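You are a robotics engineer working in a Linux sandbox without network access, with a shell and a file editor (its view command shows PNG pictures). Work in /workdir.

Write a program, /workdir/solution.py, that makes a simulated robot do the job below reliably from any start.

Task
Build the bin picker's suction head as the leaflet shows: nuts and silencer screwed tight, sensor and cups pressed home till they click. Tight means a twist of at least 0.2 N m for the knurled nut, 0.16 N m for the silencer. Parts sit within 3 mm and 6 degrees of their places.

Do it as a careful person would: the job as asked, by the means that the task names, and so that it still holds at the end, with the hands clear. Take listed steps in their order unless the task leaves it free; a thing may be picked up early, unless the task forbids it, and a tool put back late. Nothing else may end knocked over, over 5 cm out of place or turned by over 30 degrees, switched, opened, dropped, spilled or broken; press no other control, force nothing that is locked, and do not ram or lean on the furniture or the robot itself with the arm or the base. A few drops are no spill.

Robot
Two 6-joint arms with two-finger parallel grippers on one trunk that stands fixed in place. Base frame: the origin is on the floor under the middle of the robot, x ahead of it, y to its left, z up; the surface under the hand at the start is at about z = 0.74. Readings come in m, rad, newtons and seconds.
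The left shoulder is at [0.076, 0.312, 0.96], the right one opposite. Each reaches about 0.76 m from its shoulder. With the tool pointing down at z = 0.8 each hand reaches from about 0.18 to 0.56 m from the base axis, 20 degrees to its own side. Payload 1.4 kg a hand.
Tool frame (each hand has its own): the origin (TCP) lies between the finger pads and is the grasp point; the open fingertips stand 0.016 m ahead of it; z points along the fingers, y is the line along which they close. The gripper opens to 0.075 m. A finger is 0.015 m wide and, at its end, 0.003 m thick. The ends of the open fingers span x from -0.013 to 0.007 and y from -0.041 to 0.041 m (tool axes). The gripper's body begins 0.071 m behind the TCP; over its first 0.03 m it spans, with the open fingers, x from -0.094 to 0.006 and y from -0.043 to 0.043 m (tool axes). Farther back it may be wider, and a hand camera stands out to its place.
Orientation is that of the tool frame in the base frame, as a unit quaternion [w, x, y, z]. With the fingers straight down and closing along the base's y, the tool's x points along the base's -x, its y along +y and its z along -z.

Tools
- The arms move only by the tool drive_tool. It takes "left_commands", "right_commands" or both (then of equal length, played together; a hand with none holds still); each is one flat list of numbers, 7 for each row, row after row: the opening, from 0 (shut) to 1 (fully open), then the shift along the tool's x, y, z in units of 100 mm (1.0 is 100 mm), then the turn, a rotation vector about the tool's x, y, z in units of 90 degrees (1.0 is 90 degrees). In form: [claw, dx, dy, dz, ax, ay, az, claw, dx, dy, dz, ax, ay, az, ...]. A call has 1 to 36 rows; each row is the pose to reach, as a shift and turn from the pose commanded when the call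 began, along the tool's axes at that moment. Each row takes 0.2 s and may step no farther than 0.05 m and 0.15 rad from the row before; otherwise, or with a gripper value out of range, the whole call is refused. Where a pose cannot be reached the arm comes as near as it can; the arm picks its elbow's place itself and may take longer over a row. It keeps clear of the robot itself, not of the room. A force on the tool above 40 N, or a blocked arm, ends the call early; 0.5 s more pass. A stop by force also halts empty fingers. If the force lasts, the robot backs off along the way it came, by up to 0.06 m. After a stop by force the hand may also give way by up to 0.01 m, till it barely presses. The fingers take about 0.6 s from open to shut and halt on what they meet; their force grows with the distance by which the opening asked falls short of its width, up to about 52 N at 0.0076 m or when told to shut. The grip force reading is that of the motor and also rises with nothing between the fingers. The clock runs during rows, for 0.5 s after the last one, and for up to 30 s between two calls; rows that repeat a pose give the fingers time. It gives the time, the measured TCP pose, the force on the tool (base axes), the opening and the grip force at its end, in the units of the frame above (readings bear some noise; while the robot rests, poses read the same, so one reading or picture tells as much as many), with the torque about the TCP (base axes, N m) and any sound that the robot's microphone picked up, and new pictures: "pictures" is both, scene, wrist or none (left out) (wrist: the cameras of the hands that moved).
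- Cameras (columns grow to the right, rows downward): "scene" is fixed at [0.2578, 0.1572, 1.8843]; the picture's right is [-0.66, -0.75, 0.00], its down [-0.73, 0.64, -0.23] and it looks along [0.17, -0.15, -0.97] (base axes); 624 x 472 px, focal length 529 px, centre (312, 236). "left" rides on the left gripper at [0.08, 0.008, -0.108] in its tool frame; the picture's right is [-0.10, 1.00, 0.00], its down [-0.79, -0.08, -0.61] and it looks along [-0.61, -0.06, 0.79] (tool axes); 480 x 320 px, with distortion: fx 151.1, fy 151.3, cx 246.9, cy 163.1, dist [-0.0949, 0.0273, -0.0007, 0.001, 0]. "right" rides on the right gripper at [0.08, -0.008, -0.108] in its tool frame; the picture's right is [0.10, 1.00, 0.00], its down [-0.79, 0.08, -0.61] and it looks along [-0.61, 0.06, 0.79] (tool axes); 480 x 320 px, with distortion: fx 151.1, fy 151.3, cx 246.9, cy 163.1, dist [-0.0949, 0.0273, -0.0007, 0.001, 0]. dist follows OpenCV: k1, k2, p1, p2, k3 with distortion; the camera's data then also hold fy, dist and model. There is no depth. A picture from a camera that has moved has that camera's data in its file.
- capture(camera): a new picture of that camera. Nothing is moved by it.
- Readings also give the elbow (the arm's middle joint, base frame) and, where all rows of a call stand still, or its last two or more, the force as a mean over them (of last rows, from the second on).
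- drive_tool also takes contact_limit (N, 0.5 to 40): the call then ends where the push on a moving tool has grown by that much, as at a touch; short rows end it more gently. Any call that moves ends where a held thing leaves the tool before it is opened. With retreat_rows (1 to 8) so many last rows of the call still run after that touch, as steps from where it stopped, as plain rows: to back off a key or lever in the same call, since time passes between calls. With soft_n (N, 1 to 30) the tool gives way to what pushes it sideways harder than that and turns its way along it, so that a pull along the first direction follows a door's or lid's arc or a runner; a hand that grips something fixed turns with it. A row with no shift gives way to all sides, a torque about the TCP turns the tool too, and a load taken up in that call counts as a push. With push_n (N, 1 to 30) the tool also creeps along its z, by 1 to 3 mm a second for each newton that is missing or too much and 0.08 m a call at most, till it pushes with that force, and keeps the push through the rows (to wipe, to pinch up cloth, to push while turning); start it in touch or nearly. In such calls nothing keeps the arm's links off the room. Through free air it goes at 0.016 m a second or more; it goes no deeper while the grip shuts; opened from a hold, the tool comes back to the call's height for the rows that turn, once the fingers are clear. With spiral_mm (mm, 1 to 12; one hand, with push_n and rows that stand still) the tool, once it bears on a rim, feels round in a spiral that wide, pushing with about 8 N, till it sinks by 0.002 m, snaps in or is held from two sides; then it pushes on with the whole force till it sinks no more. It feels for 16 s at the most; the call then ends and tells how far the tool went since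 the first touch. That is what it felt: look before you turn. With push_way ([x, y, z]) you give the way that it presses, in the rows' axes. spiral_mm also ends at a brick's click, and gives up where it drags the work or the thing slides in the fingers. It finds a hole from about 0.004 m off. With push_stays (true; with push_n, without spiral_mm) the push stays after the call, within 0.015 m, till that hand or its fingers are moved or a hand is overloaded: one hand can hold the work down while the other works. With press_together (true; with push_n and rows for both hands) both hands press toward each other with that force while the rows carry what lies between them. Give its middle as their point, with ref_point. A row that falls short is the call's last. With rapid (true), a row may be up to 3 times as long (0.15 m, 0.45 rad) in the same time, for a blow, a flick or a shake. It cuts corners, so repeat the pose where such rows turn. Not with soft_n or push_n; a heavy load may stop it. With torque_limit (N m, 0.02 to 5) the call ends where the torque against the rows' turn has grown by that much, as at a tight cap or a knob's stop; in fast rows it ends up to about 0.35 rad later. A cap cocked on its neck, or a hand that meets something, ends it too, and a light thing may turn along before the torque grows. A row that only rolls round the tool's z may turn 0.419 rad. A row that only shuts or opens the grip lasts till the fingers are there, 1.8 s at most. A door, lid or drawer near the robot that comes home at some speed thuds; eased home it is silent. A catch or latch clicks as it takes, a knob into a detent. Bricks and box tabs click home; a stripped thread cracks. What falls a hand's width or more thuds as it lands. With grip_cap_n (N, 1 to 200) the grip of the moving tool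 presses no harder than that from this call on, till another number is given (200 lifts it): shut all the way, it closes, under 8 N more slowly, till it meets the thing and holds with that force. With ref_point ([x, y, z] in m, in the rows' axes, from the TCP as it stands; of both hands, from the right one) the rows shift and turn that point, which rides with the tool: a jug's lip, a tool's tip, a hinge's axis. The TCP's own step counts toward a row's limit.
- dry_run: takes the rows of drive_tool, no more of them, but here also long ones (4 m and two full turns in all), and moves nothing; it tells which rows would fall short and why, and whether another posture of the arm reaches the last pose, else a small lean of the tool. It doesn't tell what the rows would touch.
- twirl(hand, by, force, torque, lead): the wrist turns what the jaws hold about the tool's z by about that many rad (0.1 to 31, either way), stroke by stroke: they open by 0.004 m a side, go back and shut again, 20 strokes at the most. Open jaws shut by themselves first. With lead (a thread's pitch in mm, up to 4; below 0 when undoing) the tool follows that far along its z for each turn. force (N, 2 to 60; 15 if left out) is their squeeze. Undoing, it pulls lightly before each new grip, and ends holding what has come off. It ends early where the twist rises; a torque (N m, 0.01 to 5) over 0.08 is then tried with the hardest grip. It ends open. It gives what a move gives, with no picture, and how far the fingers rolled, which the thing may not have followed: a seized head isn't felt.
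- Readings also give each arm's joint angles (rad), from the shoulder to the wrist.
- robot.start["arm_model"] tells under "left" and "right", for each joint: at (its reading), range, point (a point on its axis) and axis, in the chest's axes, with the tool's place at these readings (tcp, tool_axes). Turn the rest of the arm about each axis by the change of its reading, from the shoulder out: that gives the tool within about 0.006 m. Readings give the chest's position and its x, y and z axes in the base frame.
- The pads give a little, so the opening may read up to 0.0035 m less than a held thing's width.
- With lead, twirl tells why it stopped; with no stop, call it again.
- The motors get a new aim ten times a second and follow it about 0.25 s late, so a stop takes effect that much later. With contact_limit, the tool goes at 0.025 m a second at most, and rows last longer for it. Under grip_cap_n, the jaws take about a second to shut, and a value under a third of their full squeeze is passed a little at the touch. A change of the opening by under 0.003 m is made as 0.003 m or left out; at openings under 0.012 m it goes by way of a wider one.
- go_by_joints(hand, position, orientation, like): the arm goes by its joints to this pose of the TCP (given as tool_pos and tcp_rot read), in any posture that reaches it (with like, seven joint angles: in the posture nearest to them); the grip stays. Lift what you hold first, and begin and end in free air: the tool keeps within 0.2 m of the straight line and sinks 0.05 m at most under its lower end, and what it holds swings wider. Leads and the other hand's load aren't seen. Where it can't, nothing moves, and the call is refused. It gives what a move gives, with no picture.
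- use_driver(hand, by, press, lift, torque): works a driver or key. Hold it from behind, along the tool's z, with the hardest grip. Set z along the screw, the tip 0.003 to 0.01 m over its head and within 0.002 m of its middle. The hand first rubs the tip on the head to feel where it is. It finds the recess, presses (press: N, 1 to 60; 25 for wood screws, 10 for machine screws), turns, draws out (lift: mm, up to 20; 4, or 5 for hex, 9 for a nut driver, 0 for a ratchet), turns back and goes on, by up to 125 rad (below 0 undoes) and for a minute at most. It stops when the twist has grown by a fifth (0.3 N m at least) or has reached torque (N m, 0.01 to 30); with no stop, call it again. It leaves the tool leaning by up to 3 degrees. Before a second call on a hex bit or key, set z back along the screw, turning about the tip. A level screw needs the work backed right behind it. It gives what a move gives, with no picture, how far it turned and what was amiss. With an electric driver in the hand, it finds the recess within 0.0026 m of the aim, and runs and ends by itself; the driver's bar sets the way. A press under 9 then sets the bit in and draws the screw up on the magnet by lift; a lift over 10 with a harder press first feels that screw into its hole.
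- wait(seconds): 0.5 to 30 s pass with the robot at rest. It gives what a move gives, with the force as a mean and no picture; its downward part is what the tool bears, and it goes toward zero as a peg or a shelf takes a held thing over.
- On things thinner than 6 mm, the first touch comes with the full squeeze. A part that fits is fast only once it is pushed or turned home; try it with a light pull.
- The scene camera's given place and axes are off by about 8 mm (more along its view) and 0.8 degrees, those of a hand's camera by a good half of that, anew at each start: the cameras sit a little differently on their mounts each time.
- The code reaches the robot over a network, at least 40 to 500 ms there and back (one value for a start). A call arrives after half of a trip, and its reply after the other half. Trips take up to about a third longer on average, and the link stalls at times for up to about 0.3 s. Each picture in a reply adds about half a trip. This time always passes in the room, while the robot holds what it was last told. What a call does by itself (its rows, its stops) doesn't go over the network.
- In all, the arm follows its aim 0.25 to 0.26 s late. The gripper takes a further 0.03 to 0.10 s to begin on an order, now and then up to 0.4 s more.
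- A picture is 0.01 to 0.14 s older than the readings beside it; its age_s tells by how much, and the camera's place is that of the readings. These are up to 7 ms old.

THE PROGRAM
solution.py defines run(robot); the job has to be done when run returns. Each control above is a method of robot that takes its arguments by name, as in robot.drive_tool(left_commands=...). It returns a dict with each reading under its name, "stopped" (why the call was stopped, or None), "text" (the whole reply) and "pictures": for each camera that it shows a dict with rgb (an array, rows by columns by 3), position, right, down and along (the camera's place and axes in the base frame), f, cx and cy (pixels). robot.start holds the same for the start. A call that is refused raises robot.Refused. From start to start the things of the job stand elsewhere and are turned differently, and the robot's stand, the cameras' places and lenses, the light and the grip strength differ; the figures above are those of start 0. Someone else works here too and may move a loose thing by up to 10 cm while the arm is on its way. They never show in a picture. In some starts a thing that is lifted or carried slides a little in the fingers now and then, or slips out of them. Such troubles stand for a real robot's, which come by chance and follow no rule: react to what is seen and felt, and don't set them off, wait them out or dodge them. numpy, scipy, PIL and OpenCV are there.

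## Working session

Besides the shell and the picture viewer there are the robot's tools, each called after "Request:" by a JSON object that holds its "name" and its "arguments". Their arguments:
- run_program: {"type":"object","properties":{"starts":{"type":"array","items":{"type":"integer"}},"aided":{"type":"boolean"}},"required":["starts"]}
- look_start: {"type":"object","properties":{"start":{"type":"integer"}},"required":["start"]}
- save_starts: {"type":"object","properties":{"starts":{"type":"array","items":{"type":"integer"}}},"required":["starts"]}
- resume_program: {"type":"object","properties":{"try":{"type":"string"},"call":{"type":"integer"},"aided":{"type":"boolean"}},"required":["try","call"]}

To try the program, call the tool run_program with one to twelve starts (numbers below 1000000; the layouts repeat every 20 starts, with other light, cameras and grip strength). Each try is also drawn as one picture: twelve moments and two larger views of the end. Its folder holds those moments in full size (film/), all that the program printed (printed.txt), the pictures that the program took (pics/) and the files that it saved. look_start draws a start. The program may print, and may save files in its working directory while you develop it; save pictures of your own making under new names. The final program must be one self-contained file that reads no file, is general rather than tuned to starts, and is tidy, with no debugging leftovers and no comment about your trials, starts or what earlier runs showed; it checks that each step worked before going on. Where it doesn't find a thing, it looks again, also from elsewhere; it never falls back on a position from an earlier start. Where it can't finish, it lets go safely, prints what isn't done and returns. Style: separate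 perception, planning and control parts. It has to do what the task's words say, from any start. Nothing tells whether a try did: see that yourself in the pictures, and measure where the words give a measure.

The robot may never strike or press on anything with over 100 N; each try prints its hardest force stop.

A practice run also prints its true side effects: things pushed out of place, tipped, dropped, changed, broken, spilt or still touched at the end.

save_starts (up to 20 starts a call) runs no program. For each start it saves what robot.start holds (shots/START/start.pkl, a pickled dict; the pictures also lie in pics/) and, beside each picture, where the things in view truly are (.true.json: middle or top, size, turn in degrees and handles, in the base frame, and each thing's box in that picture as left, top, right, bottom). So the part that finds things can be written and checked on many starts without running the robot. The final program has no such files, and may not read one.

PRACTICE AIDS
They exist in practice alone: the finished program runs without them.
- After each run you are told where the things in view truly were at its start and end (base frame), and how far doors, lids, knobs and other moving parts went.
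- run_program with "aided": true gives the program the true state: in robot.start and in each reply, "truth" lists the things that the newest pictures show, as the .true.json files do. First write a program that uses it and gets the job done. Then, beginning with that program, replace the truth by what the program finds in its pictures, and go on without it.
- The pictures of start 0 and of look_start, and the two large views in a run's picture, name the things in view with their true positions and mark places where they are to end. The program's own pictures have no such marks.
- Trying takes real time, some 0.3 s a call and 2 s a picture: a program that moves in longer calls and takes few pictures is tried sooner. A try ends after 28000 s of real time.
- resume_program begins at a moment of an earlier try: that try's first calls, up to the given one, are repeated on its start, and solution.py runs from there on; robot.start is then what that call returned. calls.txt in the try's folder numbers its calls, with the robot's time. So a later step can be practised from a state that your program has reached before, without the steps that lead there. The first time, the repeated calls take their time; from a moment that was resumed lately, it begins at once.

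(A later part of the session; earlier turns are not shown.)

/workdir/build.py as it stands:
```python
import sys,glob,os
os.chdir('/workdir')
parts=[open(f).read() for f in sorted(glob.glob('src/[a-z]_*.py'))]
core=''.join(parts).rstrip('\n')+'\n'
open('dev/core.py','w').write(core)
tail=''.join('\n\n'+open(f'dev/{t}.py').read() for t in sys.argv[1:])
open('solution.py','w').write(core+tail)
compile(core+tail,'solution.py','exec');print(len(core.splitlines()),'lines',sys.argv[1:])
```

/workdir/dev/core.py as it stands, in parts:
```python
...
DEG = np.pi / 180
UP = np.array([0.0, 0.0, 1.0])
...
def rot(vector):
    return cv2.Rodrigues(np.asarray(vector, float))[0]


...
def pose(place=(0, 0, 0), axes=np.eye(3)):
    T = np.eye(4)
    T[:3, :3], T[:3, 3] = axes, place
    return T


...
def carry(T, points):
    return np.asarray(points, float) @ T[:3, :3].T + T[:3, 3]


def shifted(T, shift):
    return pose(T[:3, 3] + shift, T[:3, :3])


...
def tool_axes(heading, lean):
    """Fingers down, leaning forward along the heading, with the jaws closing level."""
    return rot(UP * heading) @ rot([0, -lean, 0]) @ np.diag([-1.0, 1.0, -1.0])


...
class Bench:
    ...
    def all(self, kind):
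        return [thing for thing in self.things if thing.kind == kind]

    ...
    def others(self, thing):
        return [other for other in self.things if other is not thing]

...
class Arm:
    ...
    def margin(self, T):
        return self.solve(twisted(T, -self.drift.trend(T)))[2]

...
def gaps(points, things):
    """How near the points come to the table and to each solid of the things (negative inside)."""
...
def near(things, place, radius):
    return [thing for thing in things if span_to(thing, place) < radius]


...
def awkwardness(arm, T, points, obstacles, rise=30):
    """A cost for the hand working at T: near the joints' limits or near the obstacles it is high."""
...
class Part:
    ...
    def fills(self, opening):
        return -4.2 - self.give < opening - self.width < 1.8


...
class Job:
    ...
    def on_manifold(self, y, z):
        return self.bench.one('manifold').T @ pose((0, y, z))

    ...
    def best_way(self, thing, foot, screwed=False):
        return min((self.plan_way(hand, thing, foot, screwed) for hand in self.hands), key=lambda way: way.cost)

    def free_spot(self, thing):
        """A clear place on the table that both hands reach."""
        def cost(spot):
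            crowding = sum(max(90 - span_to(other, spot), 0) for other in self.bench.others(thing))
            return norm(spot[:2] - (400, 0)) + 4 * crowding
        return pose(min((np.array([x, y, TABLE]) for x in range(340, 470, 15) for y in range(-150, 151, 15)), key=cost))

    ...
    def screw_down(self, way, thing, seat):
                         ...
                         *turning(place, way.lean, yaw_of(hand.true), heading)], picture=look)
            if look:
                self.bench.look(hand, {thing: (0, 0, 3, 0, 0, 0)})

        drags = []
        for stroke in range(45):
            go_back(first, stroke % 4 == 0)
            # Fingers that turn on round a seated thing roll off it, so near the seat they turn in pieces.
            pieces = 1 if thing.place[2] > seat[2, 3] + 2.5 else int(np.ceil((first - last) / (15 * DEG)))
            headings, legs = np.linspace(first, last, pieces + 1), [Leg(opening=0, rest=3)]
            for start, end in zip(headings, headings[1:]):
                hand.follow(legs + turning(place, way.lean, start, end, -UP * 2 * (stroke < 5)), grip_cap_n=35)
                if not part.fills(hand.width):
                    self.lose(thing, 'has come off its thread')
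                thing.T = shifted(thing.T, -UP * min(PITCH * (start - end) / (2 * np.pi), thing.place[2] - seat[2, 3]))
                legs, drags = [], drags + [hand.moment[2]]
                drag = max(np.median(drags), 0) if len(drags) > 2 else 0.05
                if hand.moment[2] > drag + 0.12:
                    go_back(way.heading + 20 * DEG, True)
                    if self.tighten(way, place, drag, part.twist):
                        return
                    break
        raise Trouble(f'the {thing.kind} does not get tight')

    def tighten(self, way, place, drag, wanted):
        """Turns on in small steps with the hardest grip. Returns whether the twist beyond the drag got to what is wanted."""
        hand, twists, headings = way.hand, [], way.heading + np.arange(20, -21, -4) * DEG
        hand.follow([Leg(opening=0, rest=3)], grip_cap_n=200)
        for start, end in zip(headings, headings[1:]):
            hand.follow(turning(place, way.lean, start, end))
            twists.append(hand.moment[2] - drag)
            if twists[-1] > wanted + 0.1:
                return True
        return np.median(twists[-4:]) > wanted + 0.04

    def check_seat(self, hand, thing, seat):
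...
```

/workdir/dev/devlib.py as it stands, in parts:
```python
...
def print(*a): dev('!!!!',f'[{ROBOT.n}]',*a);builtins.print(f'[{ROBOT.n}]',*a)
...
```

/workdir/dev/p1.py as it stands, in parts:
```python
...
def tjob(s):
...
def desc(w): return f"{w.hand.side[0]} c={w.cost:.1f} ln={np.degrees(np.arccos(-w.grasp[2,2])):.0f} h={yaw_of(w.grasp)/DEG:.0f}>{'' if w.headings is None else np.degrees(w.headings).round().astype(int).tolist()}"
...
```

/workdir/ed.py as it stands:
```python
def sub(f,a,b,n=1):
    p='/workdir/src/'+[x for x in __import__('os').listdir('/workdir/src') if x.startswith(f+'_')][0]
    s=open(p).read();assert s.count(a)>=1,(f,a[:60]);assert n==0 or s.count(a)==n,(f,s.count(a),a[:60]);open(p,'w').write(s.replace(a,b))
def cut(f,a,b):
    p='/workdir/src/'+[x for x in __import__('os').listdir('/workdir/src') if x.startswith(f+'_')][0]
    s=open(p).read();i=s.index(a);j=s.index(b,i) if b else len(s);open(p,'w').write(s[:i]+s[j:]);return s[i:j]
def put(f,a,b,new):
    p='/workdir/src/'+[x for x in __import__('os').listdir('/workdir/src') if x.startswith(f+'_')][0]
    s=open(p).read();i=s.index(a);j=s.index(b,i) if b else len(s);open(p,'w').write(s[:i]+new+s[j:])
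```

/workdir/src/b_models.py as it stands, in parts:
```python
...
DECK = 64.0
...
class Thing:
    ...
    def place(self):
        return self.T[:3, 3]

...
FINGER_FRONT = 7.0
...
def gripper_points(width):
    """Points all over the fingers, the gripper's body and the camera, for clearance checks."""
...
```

```bash
cd /workdir && for s in 2 10 11 9; do grep -h -B2 -A2 "tighten" runs/022_start$s/dev.txt | sed -E 's/^\[[0-9]+\] . ([a-z_]+) .*Mz=([-0-9.]*) off=\[[^]]*\] \[[^ ]* [^ ]* ([^]]*)\](.*TRUE=[^]]*\] [0-9]*.([-0-9]*))?.*/\1 M\2 o\3 y\5;/; s/^\[[0-9]+\] . ([a-z_]+) .*Mz=([-0-9.]*)$/\1 M\2;/' | tr '\n' ' ' | sed 's/-- /\n/g'; echo; done; python3 - <<'E'
import pickle
L=pickle.load(open('/workdir/runs/022_start11/log.pkl','rb'))[0]
print([t for t in L[-2][2]['truth'] if t['name'] in('knurled nut','silencer')])
E
ls runs/022_start11; grep -i "nut" runs/022_start11/*.txt -l
```

```text
screw_down M0.25 o2.5 y; go_back M-0.06 o-0.2 y-154; tighten M0.01; tighten M0.51 o2.8 y; release M-0.04 o-0.1 y-156; ######## fit ('nut', -104) call 140 t=519 cpu=39 real=605 
screw_down M0.18 o0.2 y; go_back M0.03 o-0.1 y-166; tighten M-0.05; tighten M0.41 o2.0 y; release M0.02 o0.0 y-168; ######## fit ('silencer', 160) call 199 t=784 cpu=44 real=832 
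screw_down M0.39 o2.3 y; go_back M0.03 o-0.3 y-76; tighten M-0.06; tighten M0.49 o3.1 y; release M-0.08 o-0.1 y-76; ######## fit ('sensor', -160) call 241 t=964 cpu=48 real=1003 
screw_down M0.17 o1.4 y; go_back M-0.06 o0.2 y-147; tighten M0.01; tighten M0.47 o2.9 y; release M-0.03 o-0.1 y-148; ######## fit ('nut', -104) call 159 t=550 cpu=45 real=634 
screw_down M0.29 o1.8 y; go_back M0.01 o0.0 y-114; tighten M0.04; tighten M0.29 o1.7 y; tighten M0.40 o2.4 y; release M0.01 o0.0 y-120; ######## fit ('silencer', 160) call 229 t=820 cpu=50 real=876 
screw_down M0.25 o1.8 y; go_back M-0.03 o-0.1 y-30; tighten M0.03; tighten M0.58 o3.2 y; release M0.02 o0.2 y-30; ######## fit ('sensor', -160) call 270 t=986 cpu=54 real=1026 
screw_down M0.44 o2.6 y; go_back M-0.05 o-0.3 y-73; tighten M-0.08; tighten M0.41 o2.3 y; release M0.00 o0.1 y-73; ######## fit ('nut', -104) call 134 t=498 cpu=40 real=548 
screw_down M0.32 o1.9 y; go_back M-0.04 o-0.0 y-112; tighten M0.02; tighten M0.39 o2.1 y; release M-0.02 o0.1 y-114; ######## fit ('silencer', 160) call 202 t=781 cpu=47 real=778 
screw_down M0.48 o2.6 y; go_back M-0.03 o-0.4 y-95; tighten M-0.10; tighten M0.63 o3.2 y; release M0.04 o-0.1 y-95; ######## fit ('sensor', -160) call 244 t=958 cpu=51 real=939 
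screw_down M0.25 o1.7 y; go_back M-0.02 o-0.1 y-125; tighten M0.02; tighten M0.44 o2.1 y; release M0.04 o0.1 y-127; ######## fit ('nut', -104) call 136 t=490 cpu=40 real=563 
screw_down M0.24 o1.4 y; go_back M-0.04 o-0.0 y-76; tighten M-0.01; tighten M0.36 o2.1 y; release M0.00 o-0.1 y-78; ######## fit ('silencer', 160) call 202 t=780 cpu=46 real=800 
screw_down M0.23 o1.5 y; go_back M0.00 o0.2 y-77; tighten M-0.04; tighten M0.50 o3.1 y; release M0.00 o-0.1 y-77; ######## fit ('sensor', -160) call 243 t=953 cpu=50 real=958 
[{'name': 'knurled nut', 'centre': [0.566, -0.054, 0.832], 'size': [0.028, 0.028, 0.016], 'yaw': -114.0, 'tilt': 0, 'foot_top_z': [0.824, 0.84]}, {'name': 'knurled nut', 'centre': [0.566, 0.154, 0.832], 'size': [0.028, 0.028, 0.016], 'yaw': -73.0, 'tilt': 0, 'foot_top_z': [0.824, 0.84]}, {'name': 'silencer', 'centre': [0.566, 0.21, 0.822], 'size': [0.032, 0.032, 0.036], 'yaw': -95.0, 'tilt': 0, 'foot_top_z': [0.804, 0.84]}]
calls.txt
dev.txt
film
film.png
log.pkl
pics
printed.txt
snaps.pkl
solution.py
runs/022_start11/dev.txt
```

```bash
cd /workdir && cat > /tmp/e.py <<'E'
import sys;sys.path.insert(0,'/workdir')
from ed import *
sub('g',"seat[2, 3] + 2.5 else","seat[2, 3] + 2.2 else")
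sub('g','''            if twists[-1] > wanted + 0.1:
                return True
        return np.median(twists[-4:]) > wanted + 0.04
''','''            if twists[-1] > wanted + 0.15 or (len(twists) > 2 and min(twists[-3:]) > wanted + 0.05):
                return part.fills(hand.width)
        return False
''')
sub('g','''    def tighten(self, way, place, drag, wanted):
        """Turns on in small steps with the hardest grip. Returns whether the twist beyond the drag got to what is wanted."""
        hand, twists, headings = way.hand, [], way.heading''','''    def tighten(self, way, place, drag, part):
        """Turns on in small steps with the hardest grip. Returns whether the twist beyond the drag is enough."""
        hand, wanted, twists, headings = way.hand, part.twist, [], way.heading''')
sub('g',"drag, part.twist):","drag, part):")
E
python3 /tmp/e.py; python3 build.py devlib; cat dev/p1.py; ls shots/5 shots/5/pics; python3 - <<'E'
import pickle
for s in range(20):
    t=pickle.load(open(f'/workdir/dev/truth{s}.pkl','rb'))
    if s==0: print(type(t), t[0] if isinstance(t,list) else list(t)[:5])
E
```

```text
1543 lines ['devlib']
from replay import *
import time
NAMES={'filter cartridge':'filter','ejector nozzle':'nozzle','gasket':'gasket','cup plate':'plate','knurled nut':'nut','silencer':'silencer','proximity sensor':'sensor','large suction cup':'large cup','small suction cup':'small cup'}
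def tjob(s):
    class Rb: start=pickle.load(open(f'/workdir/shots/{s}/start.pkl','rb'))
    job=Job(Rb);b=job.bench
    for t in pickle.load(open(f'/workdir/dev/truth{s}.pkl','rb')):
        k=NAMES.get(t['name'])
        if k: b.things.append(Thing(k,pose([t['centre'][0]*1e3,t['centre'][1]*1e3,t['foot_top_z'][0]*1e3],rot(UP*(t['yaw']+90)*DEG))))
    o=np.array([50,-50,0])*(s==16)
    for k,p in(('manifold',(565.8,49.8)),('rack',(476,-285)),('tray',(476,385))): b.things.append(Thing(k,pose(np.r_[p,TABLE]+o)))
    return job
def desc(w): return f"{w.hand.side[0]} c={w.cost:.1f} ln={np.degrees(np.arccos(-w.grasp[2,2])):.0f} h={yaw_of(w.grasp)/DEG:.0f}>{'' if w.headings is None else np.degrees(w.headings).round().astype(int).tolist()}"
if __name__=='__main__':
  for s in map(int,sys.argv[1:]):
    job=tjob(s);b=job.bench;t0=time.time();o=[]
    while job.to_do:
        kind,y=job.to_do[0];part=PARTS[kind];seat,mouth=job.on_manifold(y,part.seat),job.on_manifold(y,part.mouth)
        places=sorted(p for k,p in job.to_do if k==kind);c=sorted((t for t in b.all(kind) if not t.fitted),key=lambda t:t.place[1])
        if len(c)==len(places):
          thing=c[places.index(y)]
          foot=shifted(mouth,-UP*(part.depth+1)) if part.finish=='drop' else seat;sc=part.finish=='screw'
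          if s in(0,16) or sc:
            w=job.best_way(thing,foot,sc);x=f'{kind}{thing.place[:2].astype(int).tolist()} {desc(w)}'
            if w.cost>job.EASY and not thing.long:
                spot=job.free_spot(thing);x+=f' RELAY {spot[:2,3].astype(int).tolist()} {desc(job.best_way(thing,spot))} | {desc(job.best_way(Thing(kind,spot),foot,sc))}'
            o.append(x)
          thing.T,thing.fitted=seat,True
        job.to_do.pop(0)
    print(s,f'{time.time()-t0:.0f}s',*o,sep='\n   ' if s in(0,16) else ' ;; ')
shots/5:
pics
start.pkl

shots/5/pics:
000_left.json
000_left.png
000_left.true.json
000_right.json
000_right.png
000_right.true.json
000_scene.json
000_scene.png
000_scene.true.json
<class 'list'> {'name': 'filter cartridge', 'centre': [0.476, -0.18, 0.757], 'size': [0.018, 0.018, 0.026], 'yaw': -90.0, 'tilt': 0, 'foot_top_z': [0.744, 0.77], 'box': [322, 172, 330, 181]}
```

Request:
{"name": "look_start", "arguments": {"start": 5}}

```text
time_s: 0.0
left_tool_pos: [0.2534, 0.4746, 0.9954]
left_tcp_rot: [0.0, 0.0, 1.0, 0.007]
left_wrist_force: [-1.0, -0.3, 0.1]
left_moment: [-0.01, 0.0, 0.01]
left_width: 0.0749
left_finger_force: 0.0
left_joint angles: [-0.628, 0.079, 0.0, 1.682, 1.372, 1.581, -0.63]
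left_elbow: [0.0928, 0.3241, 1.2229]
right_tool_pos: [0.2715, -0.4538, 0.9964]
right_tcp_rot: [0.001, 0.0, 1.0, -0.008]
right_wrist_force: [0.4, 0.0, -0.4]
right_moment: [-0.01, -0.01, -0.01]
right_width: 0.0749
right_finger_force: 0.1
right_joint angles: [-0.534, 0.093, 0.0, 1.663, 1.377, 1.583, -0.534]
right_elbow: [0.098, -0.323, 1.2229]
chest position: [-0.0001, -0.0, 0.9601]
chest axes: [[1.0, -0.0004, 0.0], [0.0004, 1.0, 0.0], [0.0, 0.0, 1.0]]
pictures: runs/023_start5/pics/000_scene.png, runs/023_start5/pics/000_right.png, runs/023_start5/pics/000_left.png
```

View /workdir/runs/023_start5/pics/000_scene.png

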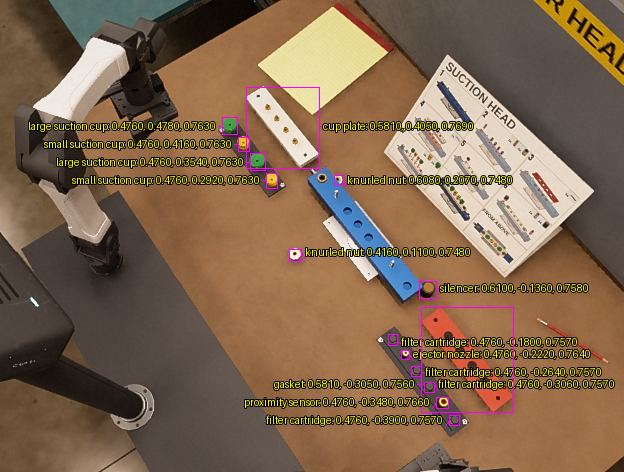

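```bash
cd /workdir/dev && python3 - <<'E'
import pickle
for s in range(20):
    t=pickle.load(open(f'/workdir/dev/truth{s}.pkl','rb'))
    print(s,[(x['name'][:4],[round(c*1e3) for c in x['centre'][:2]]) for x in t if x['name'] in('knurled nut','silencer')])
E
python3 p1.py 5
```

```text
0 [('knur', [474, 149]), ('knur', [425, 202]), ('sile', [431, -20])]
1 [('knur', [405, 77]), ('knur', [473, 224]), ('sile', [372, -47])]
2 [('knur', [438, 41]), ('knur', [501, 127]), ('sile', [492, -56])]
3 [('knur', [497, 25]), ('knur', [429, 217]), ('sile', [499, -111])]
4 [('knur', [457, 80]), ('knur', [430, 186]), ('sile', [503, -53])]
5 [('knur', [416, 110]), ('knur', [608, 207]), ('sile', [610, -136])]
6 [('knur', [451, 41]), ('knur', [500, 148]), ('sile', [347, 9])]
7 [('knur', [461, 92]), ('knur', [526, 186]), ('sile', [428, -113])]
8 [('knur', [395, 89]), ('knur', [477, 95]), ('sile', [419, -17])]
9 [('knur', [493, 21]), ('knur', [510, 213]), ('sile', [383, -15])]
10 [('knur', [410, 49]), ('knur', [492, 157]), ('sile', [478, -27])]
11 [('knur', [444, 72]), ('knur', [383, 99]), ('sile', [428, -5])]
12 [('knur', [448, 15]), ('knur', [496, 87]), ('sile', [372, -26])]
13 [('knur', [452, 97]), ('knur', [456, 222]), ('sile', [486, -25])]
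14 [('knur', [482, 136]), ('knur', [464, 83]), ('sile', [503, -116])]
15 [('knur', [501, 71]), ('knur', [447, 198]), ('sile', [409, 30])]
16 [('knur', [477, 108]), ('knur', [497, 57]), ('sile', [570, -175])]
17 [('knur', [424, 41]), ('knur', [394, 109]), ('sile', [510, -121])]
18 [('knur', [483, 67]), ('knur', [428, 202]), ('sile', [422, -85])]
19 [('knur', [460, 82]), ('knur', [387, 125]), ('sile', [441, -91])]
5 ;; 6s ;; nut[608, 207] l c=331.0 ln=21 h=0>[24, -56] RELAY [400, 0] l c=326.4 ln=21 h=0>[-41] | l c=3.5 ln=27 h=-41>[34, -66] ;; nut[416, 110] r c=4.6 ln=39 h=49>[76, -24] ;; silencer[610, -136] l c=inf ln=18 h=-128>[30, -50] RELAY [400, 0] r c=3.8 ln=36 h=-33>[41] | l c=3.2 ln=24 h=-41>[40, -60]
```

```bash
cd /workdir && ls runs/022_start2/film; python3 - <<'E'
import cv2,glob
f=sorted(glob.glob('/workdir/runs/022_start2/film/*'))
im=cv2.imread('/workdir/runs/022_start2/film.png');print(im.shape)
im=cv2.imread(f[-1]);print(f[-1],im.shape)
cv2.imwrite('/workdir/v/c.png',cv2.resize(im[60:440,190:560],None,fx=2.2,fy=2.2,interpolation=cv2.INTER_CUBIC))
E
```

```text
00_0s.png
01_58s.png
02_96s.png
03_148s.png
04_211s.png
05_300s.png
06_479s.png
07_673s.png
08_885s.png
09_1038s.png
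10_1216s.png
11_1361s.png
(1000, 1280, 3)
/workdir/runs/022_start2/film/11_1361s.png (400, 640, 3)
```

View /workdir/v/c.png

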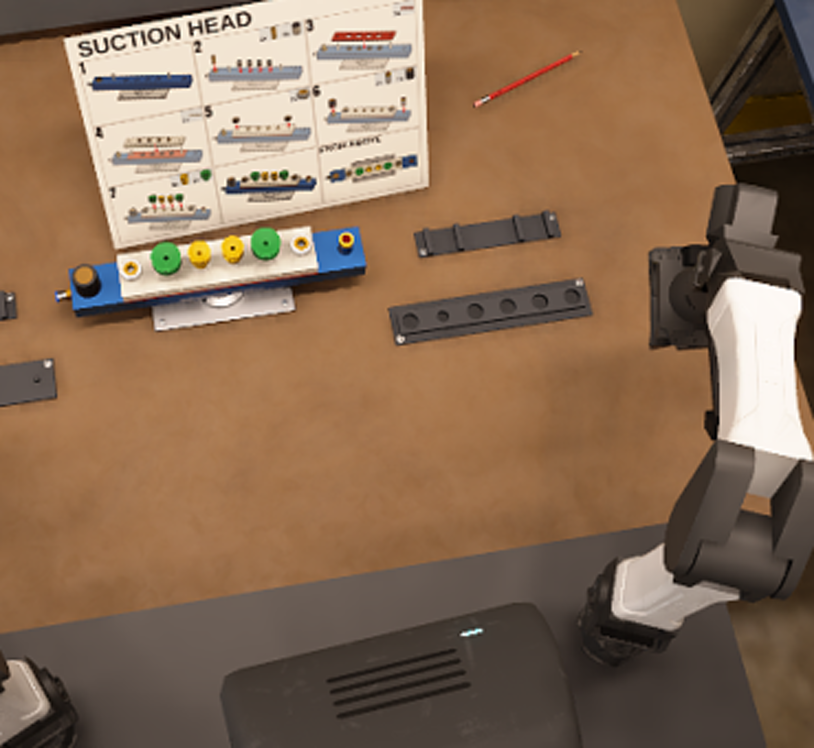

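```bash
cd /workdir/dev && cat > p2.py <<'E'
from p1 import *
job=tjob(5);b=job.bench
for k in('gasket','plate','nozzle','filter'):
    for t in b.all(k): b.things.remove(t)
nut=max(b.all('nut'),key=lambda t:t.place[0]);arm=job.hands[0].arm;obs=near(b.others(nut),nut.place,250)
def hooking(place,heading,lean):
    axes=tool_axes(heading,lean);return pose(place-axes@(FINGER_FRONT,0,16),axes)
for op in (4,8,12):
    P=gripper_points(op);R=[]
    for lean in range(35,61,5):
        for h in range(-110,-69,5):
            a=rot(UP*h*DEG)[:,0];T=hooking(nut.place+a*(14+4+5*np.tan(lean*DEG))+UP*11,h*DEG,lean*DEG)
            R.append((round(awkwardness(arm,T,P,obs),1),lean,h,round(min(arm.margin(T),arm.margin(shifted(T,UP*30))),2),round(gaps(carry(T,P),obs).min(),1),round(min(gaps(carry(shifted(T,UP*z),P),obs).min() for z in(10,20,30,50)),1),round(gaps(carry(shifted(T,-a*30),P),obs).min(),1)))
    print(op,sorted(R)[:6])
seat=job.on_manifold(104,DECK+20)
for y in (240,255,270,285):
    nut.T=pose((608,y,740));print(y,desc(job.best_way(nut,seat,True)),desc(job.best_way(nut,job.free_spot(nut))))
E
python3 p2.py
```

```text
4 [(109.5, 35, -70, 0.2, -3.9, -2.9, -4.9), (174.9, 50, -80, 0.21, -6.8, -4.6, -2.5), (178.4, 40, -70, 0.35, -7.0, -4.6, -5.7), (180.1, 40, -75, 0.21, -7.0, -4.3, -4.1), (223.4, 50, -75, 0.42, -9.0, -5.4, -4.3), (231.8, 45, -80, 0.14, -9.2, -4.3, -2.0)]
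8 [(148.7, 35, -70, 0.2, -5.6, -2.9, -6.6), (179.3, 40, -70, 0.35, -7.0, -5.5, -7.6), (180.7, 40, -75, 0.21, -7.0, -5.5, -6.1), (180.9, 50, -80, 0.21, -7.0, -6.6, -3.8), (236.8, 50, -75, 0.42, -9.5, -7.4, -5.6), (240.1, 45, -80, 0.14, -9.6, -6.2, -4.0)]
12 [(204.6, 35, -70, 0.2, -7.4, -2.9, -8.5), (206.6, 50, -80, 0.21, -8.1, -8.5, -5.7), (207.5, 40, -75, 0.21, -8.2, -5.5, -6.7), (210.2, 40, -70, 0.35, -8.4, -5.5, -8.7), (248.5, 45, -80, 0.14, -9.9, -8.2, -6.0), (249.0, 50, -75, 0.42, -10.0, -9.3, -7.0)]
240 l c=10.7 ln=21 h=34>[24, -56] l c=6.1 ln=21 h=34>[-41]
255 l c=5.8 ln=24 h=35>[24, -56] l c=2.6 ln=24 h=35>[-41]
270 l c=3.9 ln=27 h=27>[34, -66] l c=1.1 ln=24 h=27>[-41]
285 l c=3.5 ln=27 h=8>[34, -66] l c=0.6 ln=21 h=-2>[-41]
```

```bash
cd /workdir && wc -l src/* && cat src/g_job.py
```

```text
  106 src/a_geometry.py
  219 src/b_models.py
  264 src/c_tracking.py
  136 src/d_bench.py
  238 src/e_planning.py
  126 src/f_control.py
  454 src/g_job.py
 1543 total
# ======================================================================================
# The job
# ======================================================================================

class Part:
    """How a kind of thing is held and fitted.

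    The jaws pinch it at a height over its foot, where it has a width, with a squeeze under which it may give.
    Its foot meets the hole or pin at the height mouth on the manifold, is led in by depth and ends at the
    height seat. A screwed thing is tight at the twist (N m).
    """

    def __init__(self, pinch, width, squeeze, weight, mouth, depth, seat, finish, twist=0.0, give=0.0):
        self.pinch, self.width, self.squeeze, self.weight, self.give = pinch, width, squeeze, weight, give
        self.mouth, self.depth, self.seat, self.finish, self.twist = mouth, depth, seat, finish, twist

    def fills(self, opening):
        return -4.2 - self.give < opening - self.width < 1.8


PARTS = {
    'nozzle': Part(36, 13, 25, 0.3, PORT_TOP, 6, DECK - 16, 'drop'),
    'filter': Part(24, 18, 25, 0.0, DECK, 5, DECK - 16, 'drop'),
    'gasket': Part(-1, 19, 200, 0.5, STUD_TOP, 19, DECK, 'drop'),
    'plate': Part(22.5, 49, 200, 2.5, STUD_TOP, 26, DECK + 4, 'drop'),
    'nut': Part(13, 28, 25, 0.2, STUD_TOP, 2.5, DECK + 20, 'screw', 0.2),
    'silencer': Part(31, 32, 25, 0.2, PORT_TOP, 1.5, DECK, 'screw', 0.16),
    'sensor': Part(40, 18, 200, 0.3, DECK, 5, DECK - 16, 'press'),
    'small cup': Part(32, 27, 25, 0.0, DECK + 34, 5, DECK + 24, 'press', give=11),
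    'large cup': Part(32, 36, 25, 0.0, DECK + 34, 5, DECK + 24, 'press', give=14),
}
PITCH = 1.25
LEAFLET = [('nozzle', PORT), *[('filter', y) for y in POCKETS[::-1]], ('gasket', 0), ('plate', 0),
           *[('nut', y) for y in STUDS[::-1]], ('silencer', PORT), ('sensor', SOCKET),
           ('small cup', -20), ('small cup', 20), ('large cup', -60), ('large cup', 60)]
# Where a thing is tried in turn, along the hand's heading and across it, from where its hole should be.
PECKS = ((0, 0), (0, 0), (1.3, 0), (-1.3, 0), (2.6, 0), (-2.6, 0), (0.6, 1.1), (-0.6, -1.1), (-0.6, 1.1), (0.6, -1.1),
         (3.9, 0), (-3.9, 0), (2, 1.1), (-2, -1.1), (-2, 1.1), (2, -1.1))
# Places to look from with the left hand (the right one mirrors them): x, y, heading and lean in degrees.
STATIONS = ((435, 100, -20, 18), (450, 320, 0, 18))
MORE_STATIONS = ((560, 340, -70, 20), (545, 160, -25, 30), (340, 140, -20, 0), (400, 440, 20, 15))


class Way:
    """A plan for one hand to move a thing: its cost, the grasp, and the lean and headings at the far end."""

    def __init__(self, hand, cost, grasp, lean=None, headings=None):
        self.hand, self.cost, self.grasp, self.lean, self.headings = hand, cost, grasp, lean, headings

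    @property
    def heading(self):
        return None if self.headings is None else np.mean(self.headings)


class Job:
    EASY = 9.0      # the cost up to which a plan is taken without weighing others

    def __init__(self, robot):
        self.robot = robot
        self.hands = [Hand(robot, 'left'), Hand(robot, 'right')]
        self.bench = Bench()
        self.to_do = list(LEAFLET)

    def on_manifold(self, y, z):
        return self.bench.one('manifold').T @ pose((0, y, z))

    def other_hand(self, hand):
        return self.hands[hand is self.hands[0]]

    # ---- moving ----------------------------------------------------------------------

    def station(self, hand, x, y, heading, lean):
        side = np.sign(hand.arm.base[1])
        return within_reach(hand.arm, pose((x, side * y, TABLE + 210), tool_axes(side * heading * DEG, lean * DEG)))

    def park(self, hand):
        goal = self.station(hand, 340, 420, 10, 15)
        if norm(hand.true[:3, 3] - goal[:3, 3]) > 50:
            self.move(hand, goal, picture=False)

    def move(self, hand, goal, opening=None, picture=True):
        """Up, over the things and down to the goal."""
        points = hand_points(opening or hand.width, hand.load, hand.grip)
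        start = within_reach(hand.arm, shifted(hand.true, UP * 16 * (hand.true[2, 3] < TABLE + 150)), 0.03)
        way = route(hand.arm, start, goal, points, self.bench.others(hand.load))
        legs = [Leg(start, step=8)] + [Leg(T, opening=opening) for T in way[:-1]] + [Leg(goal, opening=opening, step=20, rest=1)]
        hand.travel(legs, picture)

    def go(self, hand, goal, opening=None):
        self.park(self.other_hand(hand))
        self.move(hand, goal, opening)

    def settle(self, hand, goal, look, within, tries):
        """Moves to the goal (a function, as looks refine it) till the camera shows the hand there."""
        for _ in range(tries):
            hand.travel([Leg(goal(), step=6, rest=1)], picture=True)
            look()
            off = difference(hand.true, goal())
            if norm(off[:2]) < within[0] and abs(off[2]) < within[1] and norm(off[3:]) < 1.2 * DEG:
                return

    # ---- looking ---------------------------------------------------------------------

    def survey(self):
        """Calibrates both hand cameras and maps the bench."""
        views, pictures = {}, {}
        for hand in self.hands:
            self.move(hand, self.station(hand, 340, 420, 10, 15), Hand.FULL)
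            hand.gain = table_gain([hand.view((0,) * 6)])
            pictures[hand] = [hand.picture]
            hand.mount = fit_mount(pictures[hand], hand.mount, hand.width, hand.gain)
        for stations in (STATIONS, MORE_STATIONS):
            for hand in self.hands:
                for station in stations:
                    self.go(hand, self.station(hand, *station))
                    views[hand.view((8, 8, 8, 0.05, 0.05, 0.05))] = hand
                    pictures[hand].append(hand.picture)
                hand.mount = fit_mount(pictures[hand], hand.mount, hand.width, hand.gain)
            placed = self.bench.survey(list(views))
            if all(self.bench.all(kind) for kind in FIXTURES):
                break
        else:
            raise Trouble('the manifold, the rack and the tray are not all to be seen')
        for view in placed:
            views[view].seen_at(view)
        self.search()

    def search(self, place=None):
        """Looks from one station after another, first over the place, till nothing is missing."""
        stations = [(hand, self.station(hand, *station)) for station in (*MORE_STATIONS[:1], *STATIONS, *MORE_STATIONS[1:])
                    for hand in self.hands]
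        if place is not None:
            hand = min(self.hands, key=lambda hand: norm(hand.arm.base - place))
            heading = hand.arm.bearing(place)
            over = pose(np.r_[place[:2], TABLE + 170] - rot(UP * heading)[:, 0] * 40, tool_axes(heading, 20 * DEG))
            stations = [(hand, within_reach(hand.arm, over))] + sorted(stations, key=lambda pair: norm(pair[1][:3, 3] - place))
        views = []
        for hand, T in stations:
            if not self.bench.missing():
                return
            self.go(hand, T, Hand.FULL)
            if self.bench.look(hand):
                views = views[-2:] + [self.bench.last_view]
                self.bench.seek(views)
        if self.bench.missing():
            raise Trouble(f"the {' and the '.join(self.bench.missing())} cannot be found")

    def lose(self, thing, why):
        self.bench.things.remove(thing)
        raise Lost(f'the {thing.kind} {why}', thing.place)

    def sight(self, hand, thing, doubt):
        """Locates a standing thing afresh. Returns how well it showed."""
        floor = thing.place[2]
        shown = self.bench.look(hand, {thing: (doubt, doubt, 0.8, 0, 0, 0.006 * doubt * thing.long)}).get(thing, 0)
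        thing.T = shifted(thing.T, UP * (floor - thing.place[2]))
        return shown

    def look_with_load(self, hand):
        """Locates the hand, and its load, which may have slid in the fingers."""
        self.bench.look(hand)
        doubt = (2, 0.3, 2, 0.02, 0.04, 0.02) if hand.load.long else (0.2, 0.2, 1.5, 0, 0.005, 0)
        shown, grip = self.bench.inspect_load(hand, doubt)
        for slide in (3, 6, 9, -3) if shown < 0.8 else ():
            other = self.bench.inspect_load(hand, doubt, slide)
            if other[0] > shown + 0.05:
                shown, grip = other
        if shown < 0.3:
            other = self.bench.inspect_load(hand, (3, 0.5, 6, 0.02, 0.15, 0.02), reaches=(12, 8, 5, 3, 2, 1.5))
            if other[0] > 0.65:
                shown, grip = other
        if shown > 0.3:
            hand.grip = grip
            hand.put(hand.true)
        return shown

    # ---- choosing a way --------------------------------------------------------------

    def plan_way(self, hand, thing, foot, screwed=False):
        part, obstacles = PARTS[thing.kind], self.bench.others(thing)
        if thing.long:
            obstacles = [other for other in obstacles if other.kind != 'filter']
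            return Way(hand, *plan_long_transfer(hand.arm, thing, foot, UP * part.pinch, part.width + 16, obstacles))
        source, target = thing.place + UP * part.pinch, foot[:3, 3] + UP * part.pinch
        if screwed:
            return Way(hand, *plan_screwing(hand.arm, source, target, part.width + 13, obstacles))
        return Way(hand, *plan_transfer(hand.arm, source, target, (part.width + 13, part.width + 8), obstacles))

    def best_way(self, thing, foot, screwed=False):
        return min((self.plan_way(hand, thing, foot, screwed) for hand in self.hands), key=lambda way: way.cost)

    def free_spot(self, thing):
        """A clear place on the table that both hands reach."""
        def cost(spot):
            crowding = sum(max(90 - span_to(other, spot), 0) for other in self.bench.others(thing))
            return norm(spot[:2] - (400, 0)) + 4 * crowding
        return pose(min((np.array([x, y, TABLE]) for x in range(340, 470, 15) for y in range(-150, 151, 15)), key=cost))

    # ---- taking and leaving ----------------------------------------------------------

    def approach(self, way, thing):
        """Brings the open jaws round the thing."""
        hand, relative = way.hand, inverse(thing.T) @ way.grasp
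        self.go(hand, shifted(way.grasp, UP * 30), PARTS[thing.kind].width + (16 if thing.long else 13))
        if (thing.long or self.sight(hand, thing, 1.2) < 0.5) and self.sight(hand, thing, 4) < 0.3:
            self.lose(thing, 'is not where it was')
        self.settle(hand, lambda: thing.T @ relative, lambda: self.sight(hand, thing, 0.6), (1.7, 1.8), 4)

    def pick(self, way, thing):
        hand, part = way.hand, PARTS[thing.kind]
        self.approach(way, thing)
        hand.follow([Leg(opening=0, rest=3)], picture=True, grip_cap_n=part.squeeze)
        self.sight(hand, thing, 2 if thing.long else 0.5)
        if not part.fills(hand.width):
            raise Trouble(f'the jaws closed to {hand.width:.0f} mm on the {thing.kind}')
        grip = inverse(hand.true) @ thing.T
        pinch = carry(grip, (0, 0, part.pinch))
        hand.hold(thing, twisted(grip, np.r_[0, -pinch[1], 0, np.cross(grip[:3, 2], grip[:3, 2] * [1, 0, 1])], pinch), part.weight)
        thing.rest = thing.T

    def holding_at(self, hand, foot, heading=None):
        """The tool's pose that puts the load's foot at a pose; a round load may be turned to the heading."""
        T = foot @ inverse(hand.grip)
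        return T if heading is None else turned(T, wrap(heading - yaw_of(T)), foot[:3, 3])

    def release(self, hand, room):
        """Eases off, opens the jaws and lifts the hand clear."""
        width = max(hand.width, PARTS[hand.load.kind].width - 1.5) if hand.load else hand.width
        hand.let_go()
        hand.follow([Leg(hand.true, step=15, rest=1), Leg(opening=width + room, rest=2),
                     Leg(shifted(hand.true, UP * 28), step=10, rest=1)], picture=True)

    def set_down(self, hand, foot, heading):
        thing = hand.load
        self.go(hand, self.holding_at(hand, shifted(foot, UP * 20), heading))
        self.look_with_load(hand)
        self.settle(hand, lambda: self.holding_at(hand, shifted(foot, UP * 6), heading), lambda: self.look_with_load(hand), (3, 3), 2)
        hand.follow([Leg(self.holding_at(hand, foot, heading), -UP, step=2.5, rest=1)])
        thing.T = foot
        self.release(hand, 16 if thing.long else 20)
        if self.sight(hand, thing, 4) < 0.3:
            self.lose(thing, 'does not stand where it was set down')

    def fetch(self, thing, foot, screwed):
        """Takes the thing with a hand that can bring it to the foot; the other hand may first move it nearer."""
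        way = self.best_way(thing, foot, screwed)
        if way.cost > self.EASY and not thing.long:
            spot = self.free_spot(thing)
            first, start = self.best_way(thing, spot), thing.T
            thing.T = spot
            second, thing.T = self.best_way(thing, foot, screwed), start
            if max(first.cost, second.cost) < way.cost - 3:
                self.pick(first, thing)
                self.set_down(first.hand, spot, first.heading)
                way = self.best_way(thing, foot, screwed)
        if way.cost == np.inf:
            raise Trouble(f'the {thing.kind} is out of reach')
        self.pick(way, thing)
        return way

    # ---- fitting ---------------------------------------------------------------------

    def enter(self, hand, mouth, heading, wanted):
        """Brings the load's foot depth below the mouth (a pose) of its hole or pin, pecking till it finds it."""
        def at(height):
            return self.holding_at(hand, shifted(mouth, UP * height + aside), heading)

        def sunk():
            self.look_with_load(hand)
            return mouth[2, 3] - hand.load.place[2]

        aside, push = np.zeros(3), -UP * (2 if hand.load.long else 2.5)
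        self.go(hand, at(20))
        self.look_with_load(hand)
        for along, across in PECKS:
            aside = rot(UP * yaw_of(hand.true)) @ (along, across, 0)
            self.settle(hand, lambda: at(6), lambda: self.look_with_load(hand), (1.05, 4), 4)
            hand.follow([Leg(at(-1), step=2.5), Leg(at(-2), push, step=4, rest=1)], picture=True)
            reached, depth = sunk(), min(wanted, 10)
            if min(1.2, depth / 2) < reached < depth - 1:
                hand.follow([Leg(at(-depth), push, step=4, rest=1)], picture=True)
                reached = sunk()
            if reached > min(depth - 1, 7):
                return
            hand.follow([Leg(shifted(hand.true, UP * 14), step=6)])
        raise Trouble(f'the {hand.load.kind} does not go in')

    def lower(self, hand, mouth, depth):
        """Lowers a long load along its pins, no farther than leaves the fingers room to open."""
        def at(depth):
            return self.holding_at(hand, shifted(mouth, -UP * depth))

        points, others = np.r_[gripper_points(hand.width), gripper_points(hand.width + 14)], self.bench.others(hand.load)
        while gaps(carry(at(depth), points), near(others, mouth[:3, 3], 100)).min() < 3.5:
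            depth -= 0.5
        self.settle(hand, lambda: at(depth), lambda: self.look_with_load(hand), (4, 1.8), 3)

    def press_home(self, hand, seat, heading):
        """Gives the held thing short pushes, each firmer than the last, till it clicks."""
        clicks, T = hand.clicks, self.holding_at(hand, seat, heading)
        push = 0.15 * rot(UP * yaw_of(T))[:, 0] - UP
        for force in (20, 23, 26, 29):
            ease_off = Leg(T, 2 * push, step=25, rest=1)
            try:
                hand.follow([Leg(T, 3 * push, step=8), Leg(T, force * push, step=25, rest=1), ease_off], picture=True)
            except Stopped:
                hand.follow([ease_off], picture=True)
            self.bench.look(hand)
            if hand.clicks > clicks:
                return
        raise Trouble(f'the {hand.load.kind} does not click home')

    def start_thread(self, way, seat):
        """Gives the held thing, which stands on its thread, a first turn, from which on it counts as fitted."""
        hand, thing = way.hand, way.hand.load
        place = np.r_[seat[:2, 3], carry(hand.true, PINCH)[2]]
        hand.follow(turning(place, way.lean, way.heading, way.headings[1], -UP * 2.5), picture=True)
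        self.bench.look(hand)
        hand.let_go()
        thing.T, thing.fitted = pose(np.r_[seat[:2, 3], thing.place[2]]), True

    def screw_down(self, way, thing, seat):
        """Turns the thing between the jaws stroke by stroke till it is tight."""
        hand, part, (first, last) = way.hand, PARTS[thing.kind], way.headings
        place = seat[:3, 3] + UP * (part.pinch + 1)

        def go_back(heading, look):
            hand.follow([Leg(hand.true), Leg(opening=part.width + 11, rest=1),
                         *turning(place, way.lean, yaw_of(hand.true), heading)], picture=look)
            if look:
                self.bench.look(hand, {thing: (0, 0, 3, 0, 0, 0)})

        drags = []
        for stroke in range(45):
            go_back(first, stroke % 4 == 0)
            # Fingers that turn on round a seated thing roll off it, so near the seat they turn in pieces.
            pieces = 1 if thing.place[2] > seat[2, 3] + 2.2 else int(np.ceil((first - last) / (15 * DEG)))
            headings, legs = np.linspace(first, last, pieces + 1), [Leg(opening=0, rest=3)]
            for start, end in zip(headings, headings[1:]):
                hand.follow(legs + turning(place, way.lean, start, end, -UP * 2 * (stroke < 5)), grip_cap_n=35)
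                if not part.fills(hand.width):
                    self.lose(thing, 'has come off its thread')
                thing.T = shifted(thing.T, -UP * min(PITCH * (start - end) / (2 * np.pi), thing.place[2] - seat[2, 3]))
                legs, drags = [], drags + [hand.moment[2]]
                drag = max(np.median(drags), 0) if len(drags) > 2 else 0.05
                if hand.moment[2] > drag + 0.12:
                    go_back(way.heading + 20 * DEG, True)
                    if self.tighten(way, place, drag, part):
                        return
                    break
        raise Trouble(f'the {thing.kind} does not get tight')

    def tighten(self, way, place, drag, part):
        """Turns on in small steps with the hardest grip. Returns whether the twist beyond the drag is enough."""
        hand, wanted, twists, headings = way.hand, part.twist, [], way.heading + np.arange(20, -21, -4) * DEG
        hand.follow([Leg(opening=0, rest=3)], grip_cap_n=200)
        for start, end in zip(headings, headings[1:]):
            hand.follow(turning(place, way.lean, start, end))
            twists.append(hand.moment[2] - drag)
            if twists[-1] > wanted + 0.15 or (len(twists) > 2 and min(twists[-3:]) > wanted + 0.05):
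                return part.fills(hand.width)
        return False

    def check_seat(self, hand, thing, seat):
        """Makes sure from the picture that the thing which the hand has just left sits at its seat."""
        doubt = (0.6, 0.6, 3, 0.01, 0.01, 0.005) if thing.long else (0.4, 0.4, 3, 0, 0, 0)
        shown = []
        for rise in (0, 35):
            if rise:
                hand.follow([Leg(within_reach(hand.arm, shifted(hand.true, UP * rise)), step=20, rest=1)], picture=True)
            thing.T = seat
            shown.append(self.bench.look(hand, {thing: doubt}).get(thing, 0) > 0.4)
            if shown[-1] and thing.place[2] < seat[2, 3] + 2.2:
                thing.T, thing.fitted = pose(np.r_[thing.place[:2], seat[2, 3]], rot(UP * yaw_of(thing.T))), True
                return
        if all(shown) and PARTS[thing.kind].finish != 'press':
            raise Trouble(f'the {thing.kind} stands too high')
        if not thing.fitted:
            self.lose(thing, 'does not sit in its place')
        thing.T = seat

    def choose(self, kind, y):
        """The thing for a place: the one that is there already, else the one that lies on the same side."""
        there = near(self.bench.all(kind), self.on_manifold(y, DECK)[:3, 3], 8)
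        places = sorted(place for other, place in self.to_do if other == kind)
        loose = sorted((thing for thing in self.bench.all(kind) if not thing.fitted), key=lambda thing: thing.place[1])
        return there[0] if there else loose[places.index(y)]

    def fit_part(self, kind, y):
        part, thing = PARTS[kind], self.choose(kind, y)
        seat, mouth = self.on_manifold(y, part.seat), self.on_manifold(y, part.mouth)
        if thing.fitted and part.finish != 'screw':
            return
        if thing.fitted:
            way = self.best_way(thing, seat, True)
            self.approach(way, thing)
        else:
            way = self.fetch(thing, shifted(mouth, -UP * (part.depth + 1)) if part.finish == 'drop' else seat, part.finish == 'screw')
            self.enter(way.hand, mouth, way.heading, part.depth)
        if thing.long:
            self.lower(way.hand, mouth, part.depth)
        elif part.finish == 'press':
            self.press_home(way.hand, seat, way.heading)
            thing.fitted = True
        elif part.finish == 'screw':
            if not thing.fitted:
                self.start_thread(way, seat)
            self.screw_down(way, thing, seat)
        self.release(way.hand, 14 if thing.long else 10)
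        self.check_seat(way.hand, thing, seat)

    # ---- the whole -------------------------------------------------------------------

    def recover(self, place=None):
        """Frees the hands and finds again what has gone astray."""
        for hand in self.hands:
            thing = hand.load
            if hand.emptied:
                place = thing.place
                self.bench.things.remove(thing)
                hand.let_go()
            elif thing:
                hand.travel([Leg(within_reach(hand.arm, shifted(hand.true, UP * 25), 0.03), step=6, rest=1)])
                self.set_down(hand, thing.rest if thing.long else self.free_spot(thing), None if thing.long else yaw_of(hand.true))
            elif hand.opening == 0:
                self.release(hand, 12)
        self.search(place)

    def build(self):
        if not self.bench.things:
            self.survey()
        setbacks, place = 0, None
        while self.to_do:
            try:
                if setbacks:
                    self.recover(place)
                self.fit_part(*self.to_do[0])
                self.to_do.pop(0)
                setbacks = 0
            except (Trouble, self.robot.Refused) as trouble:
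                setbacks, place = setbacks + 1, getattr(trouble, 'place', None)
                if setbacks > 5:
                    raise
                print(f'Trying again, as {trouble}.')
        for hand in self.hands:
            self.park(hand)


def run(robot):
    job = Job(robot)
    try:
        job.build()
    except (Trouble, robot.Refused) as trouble:
        print(f'Stopped, as {trouble}. Not done: {job.to_do}.')
```

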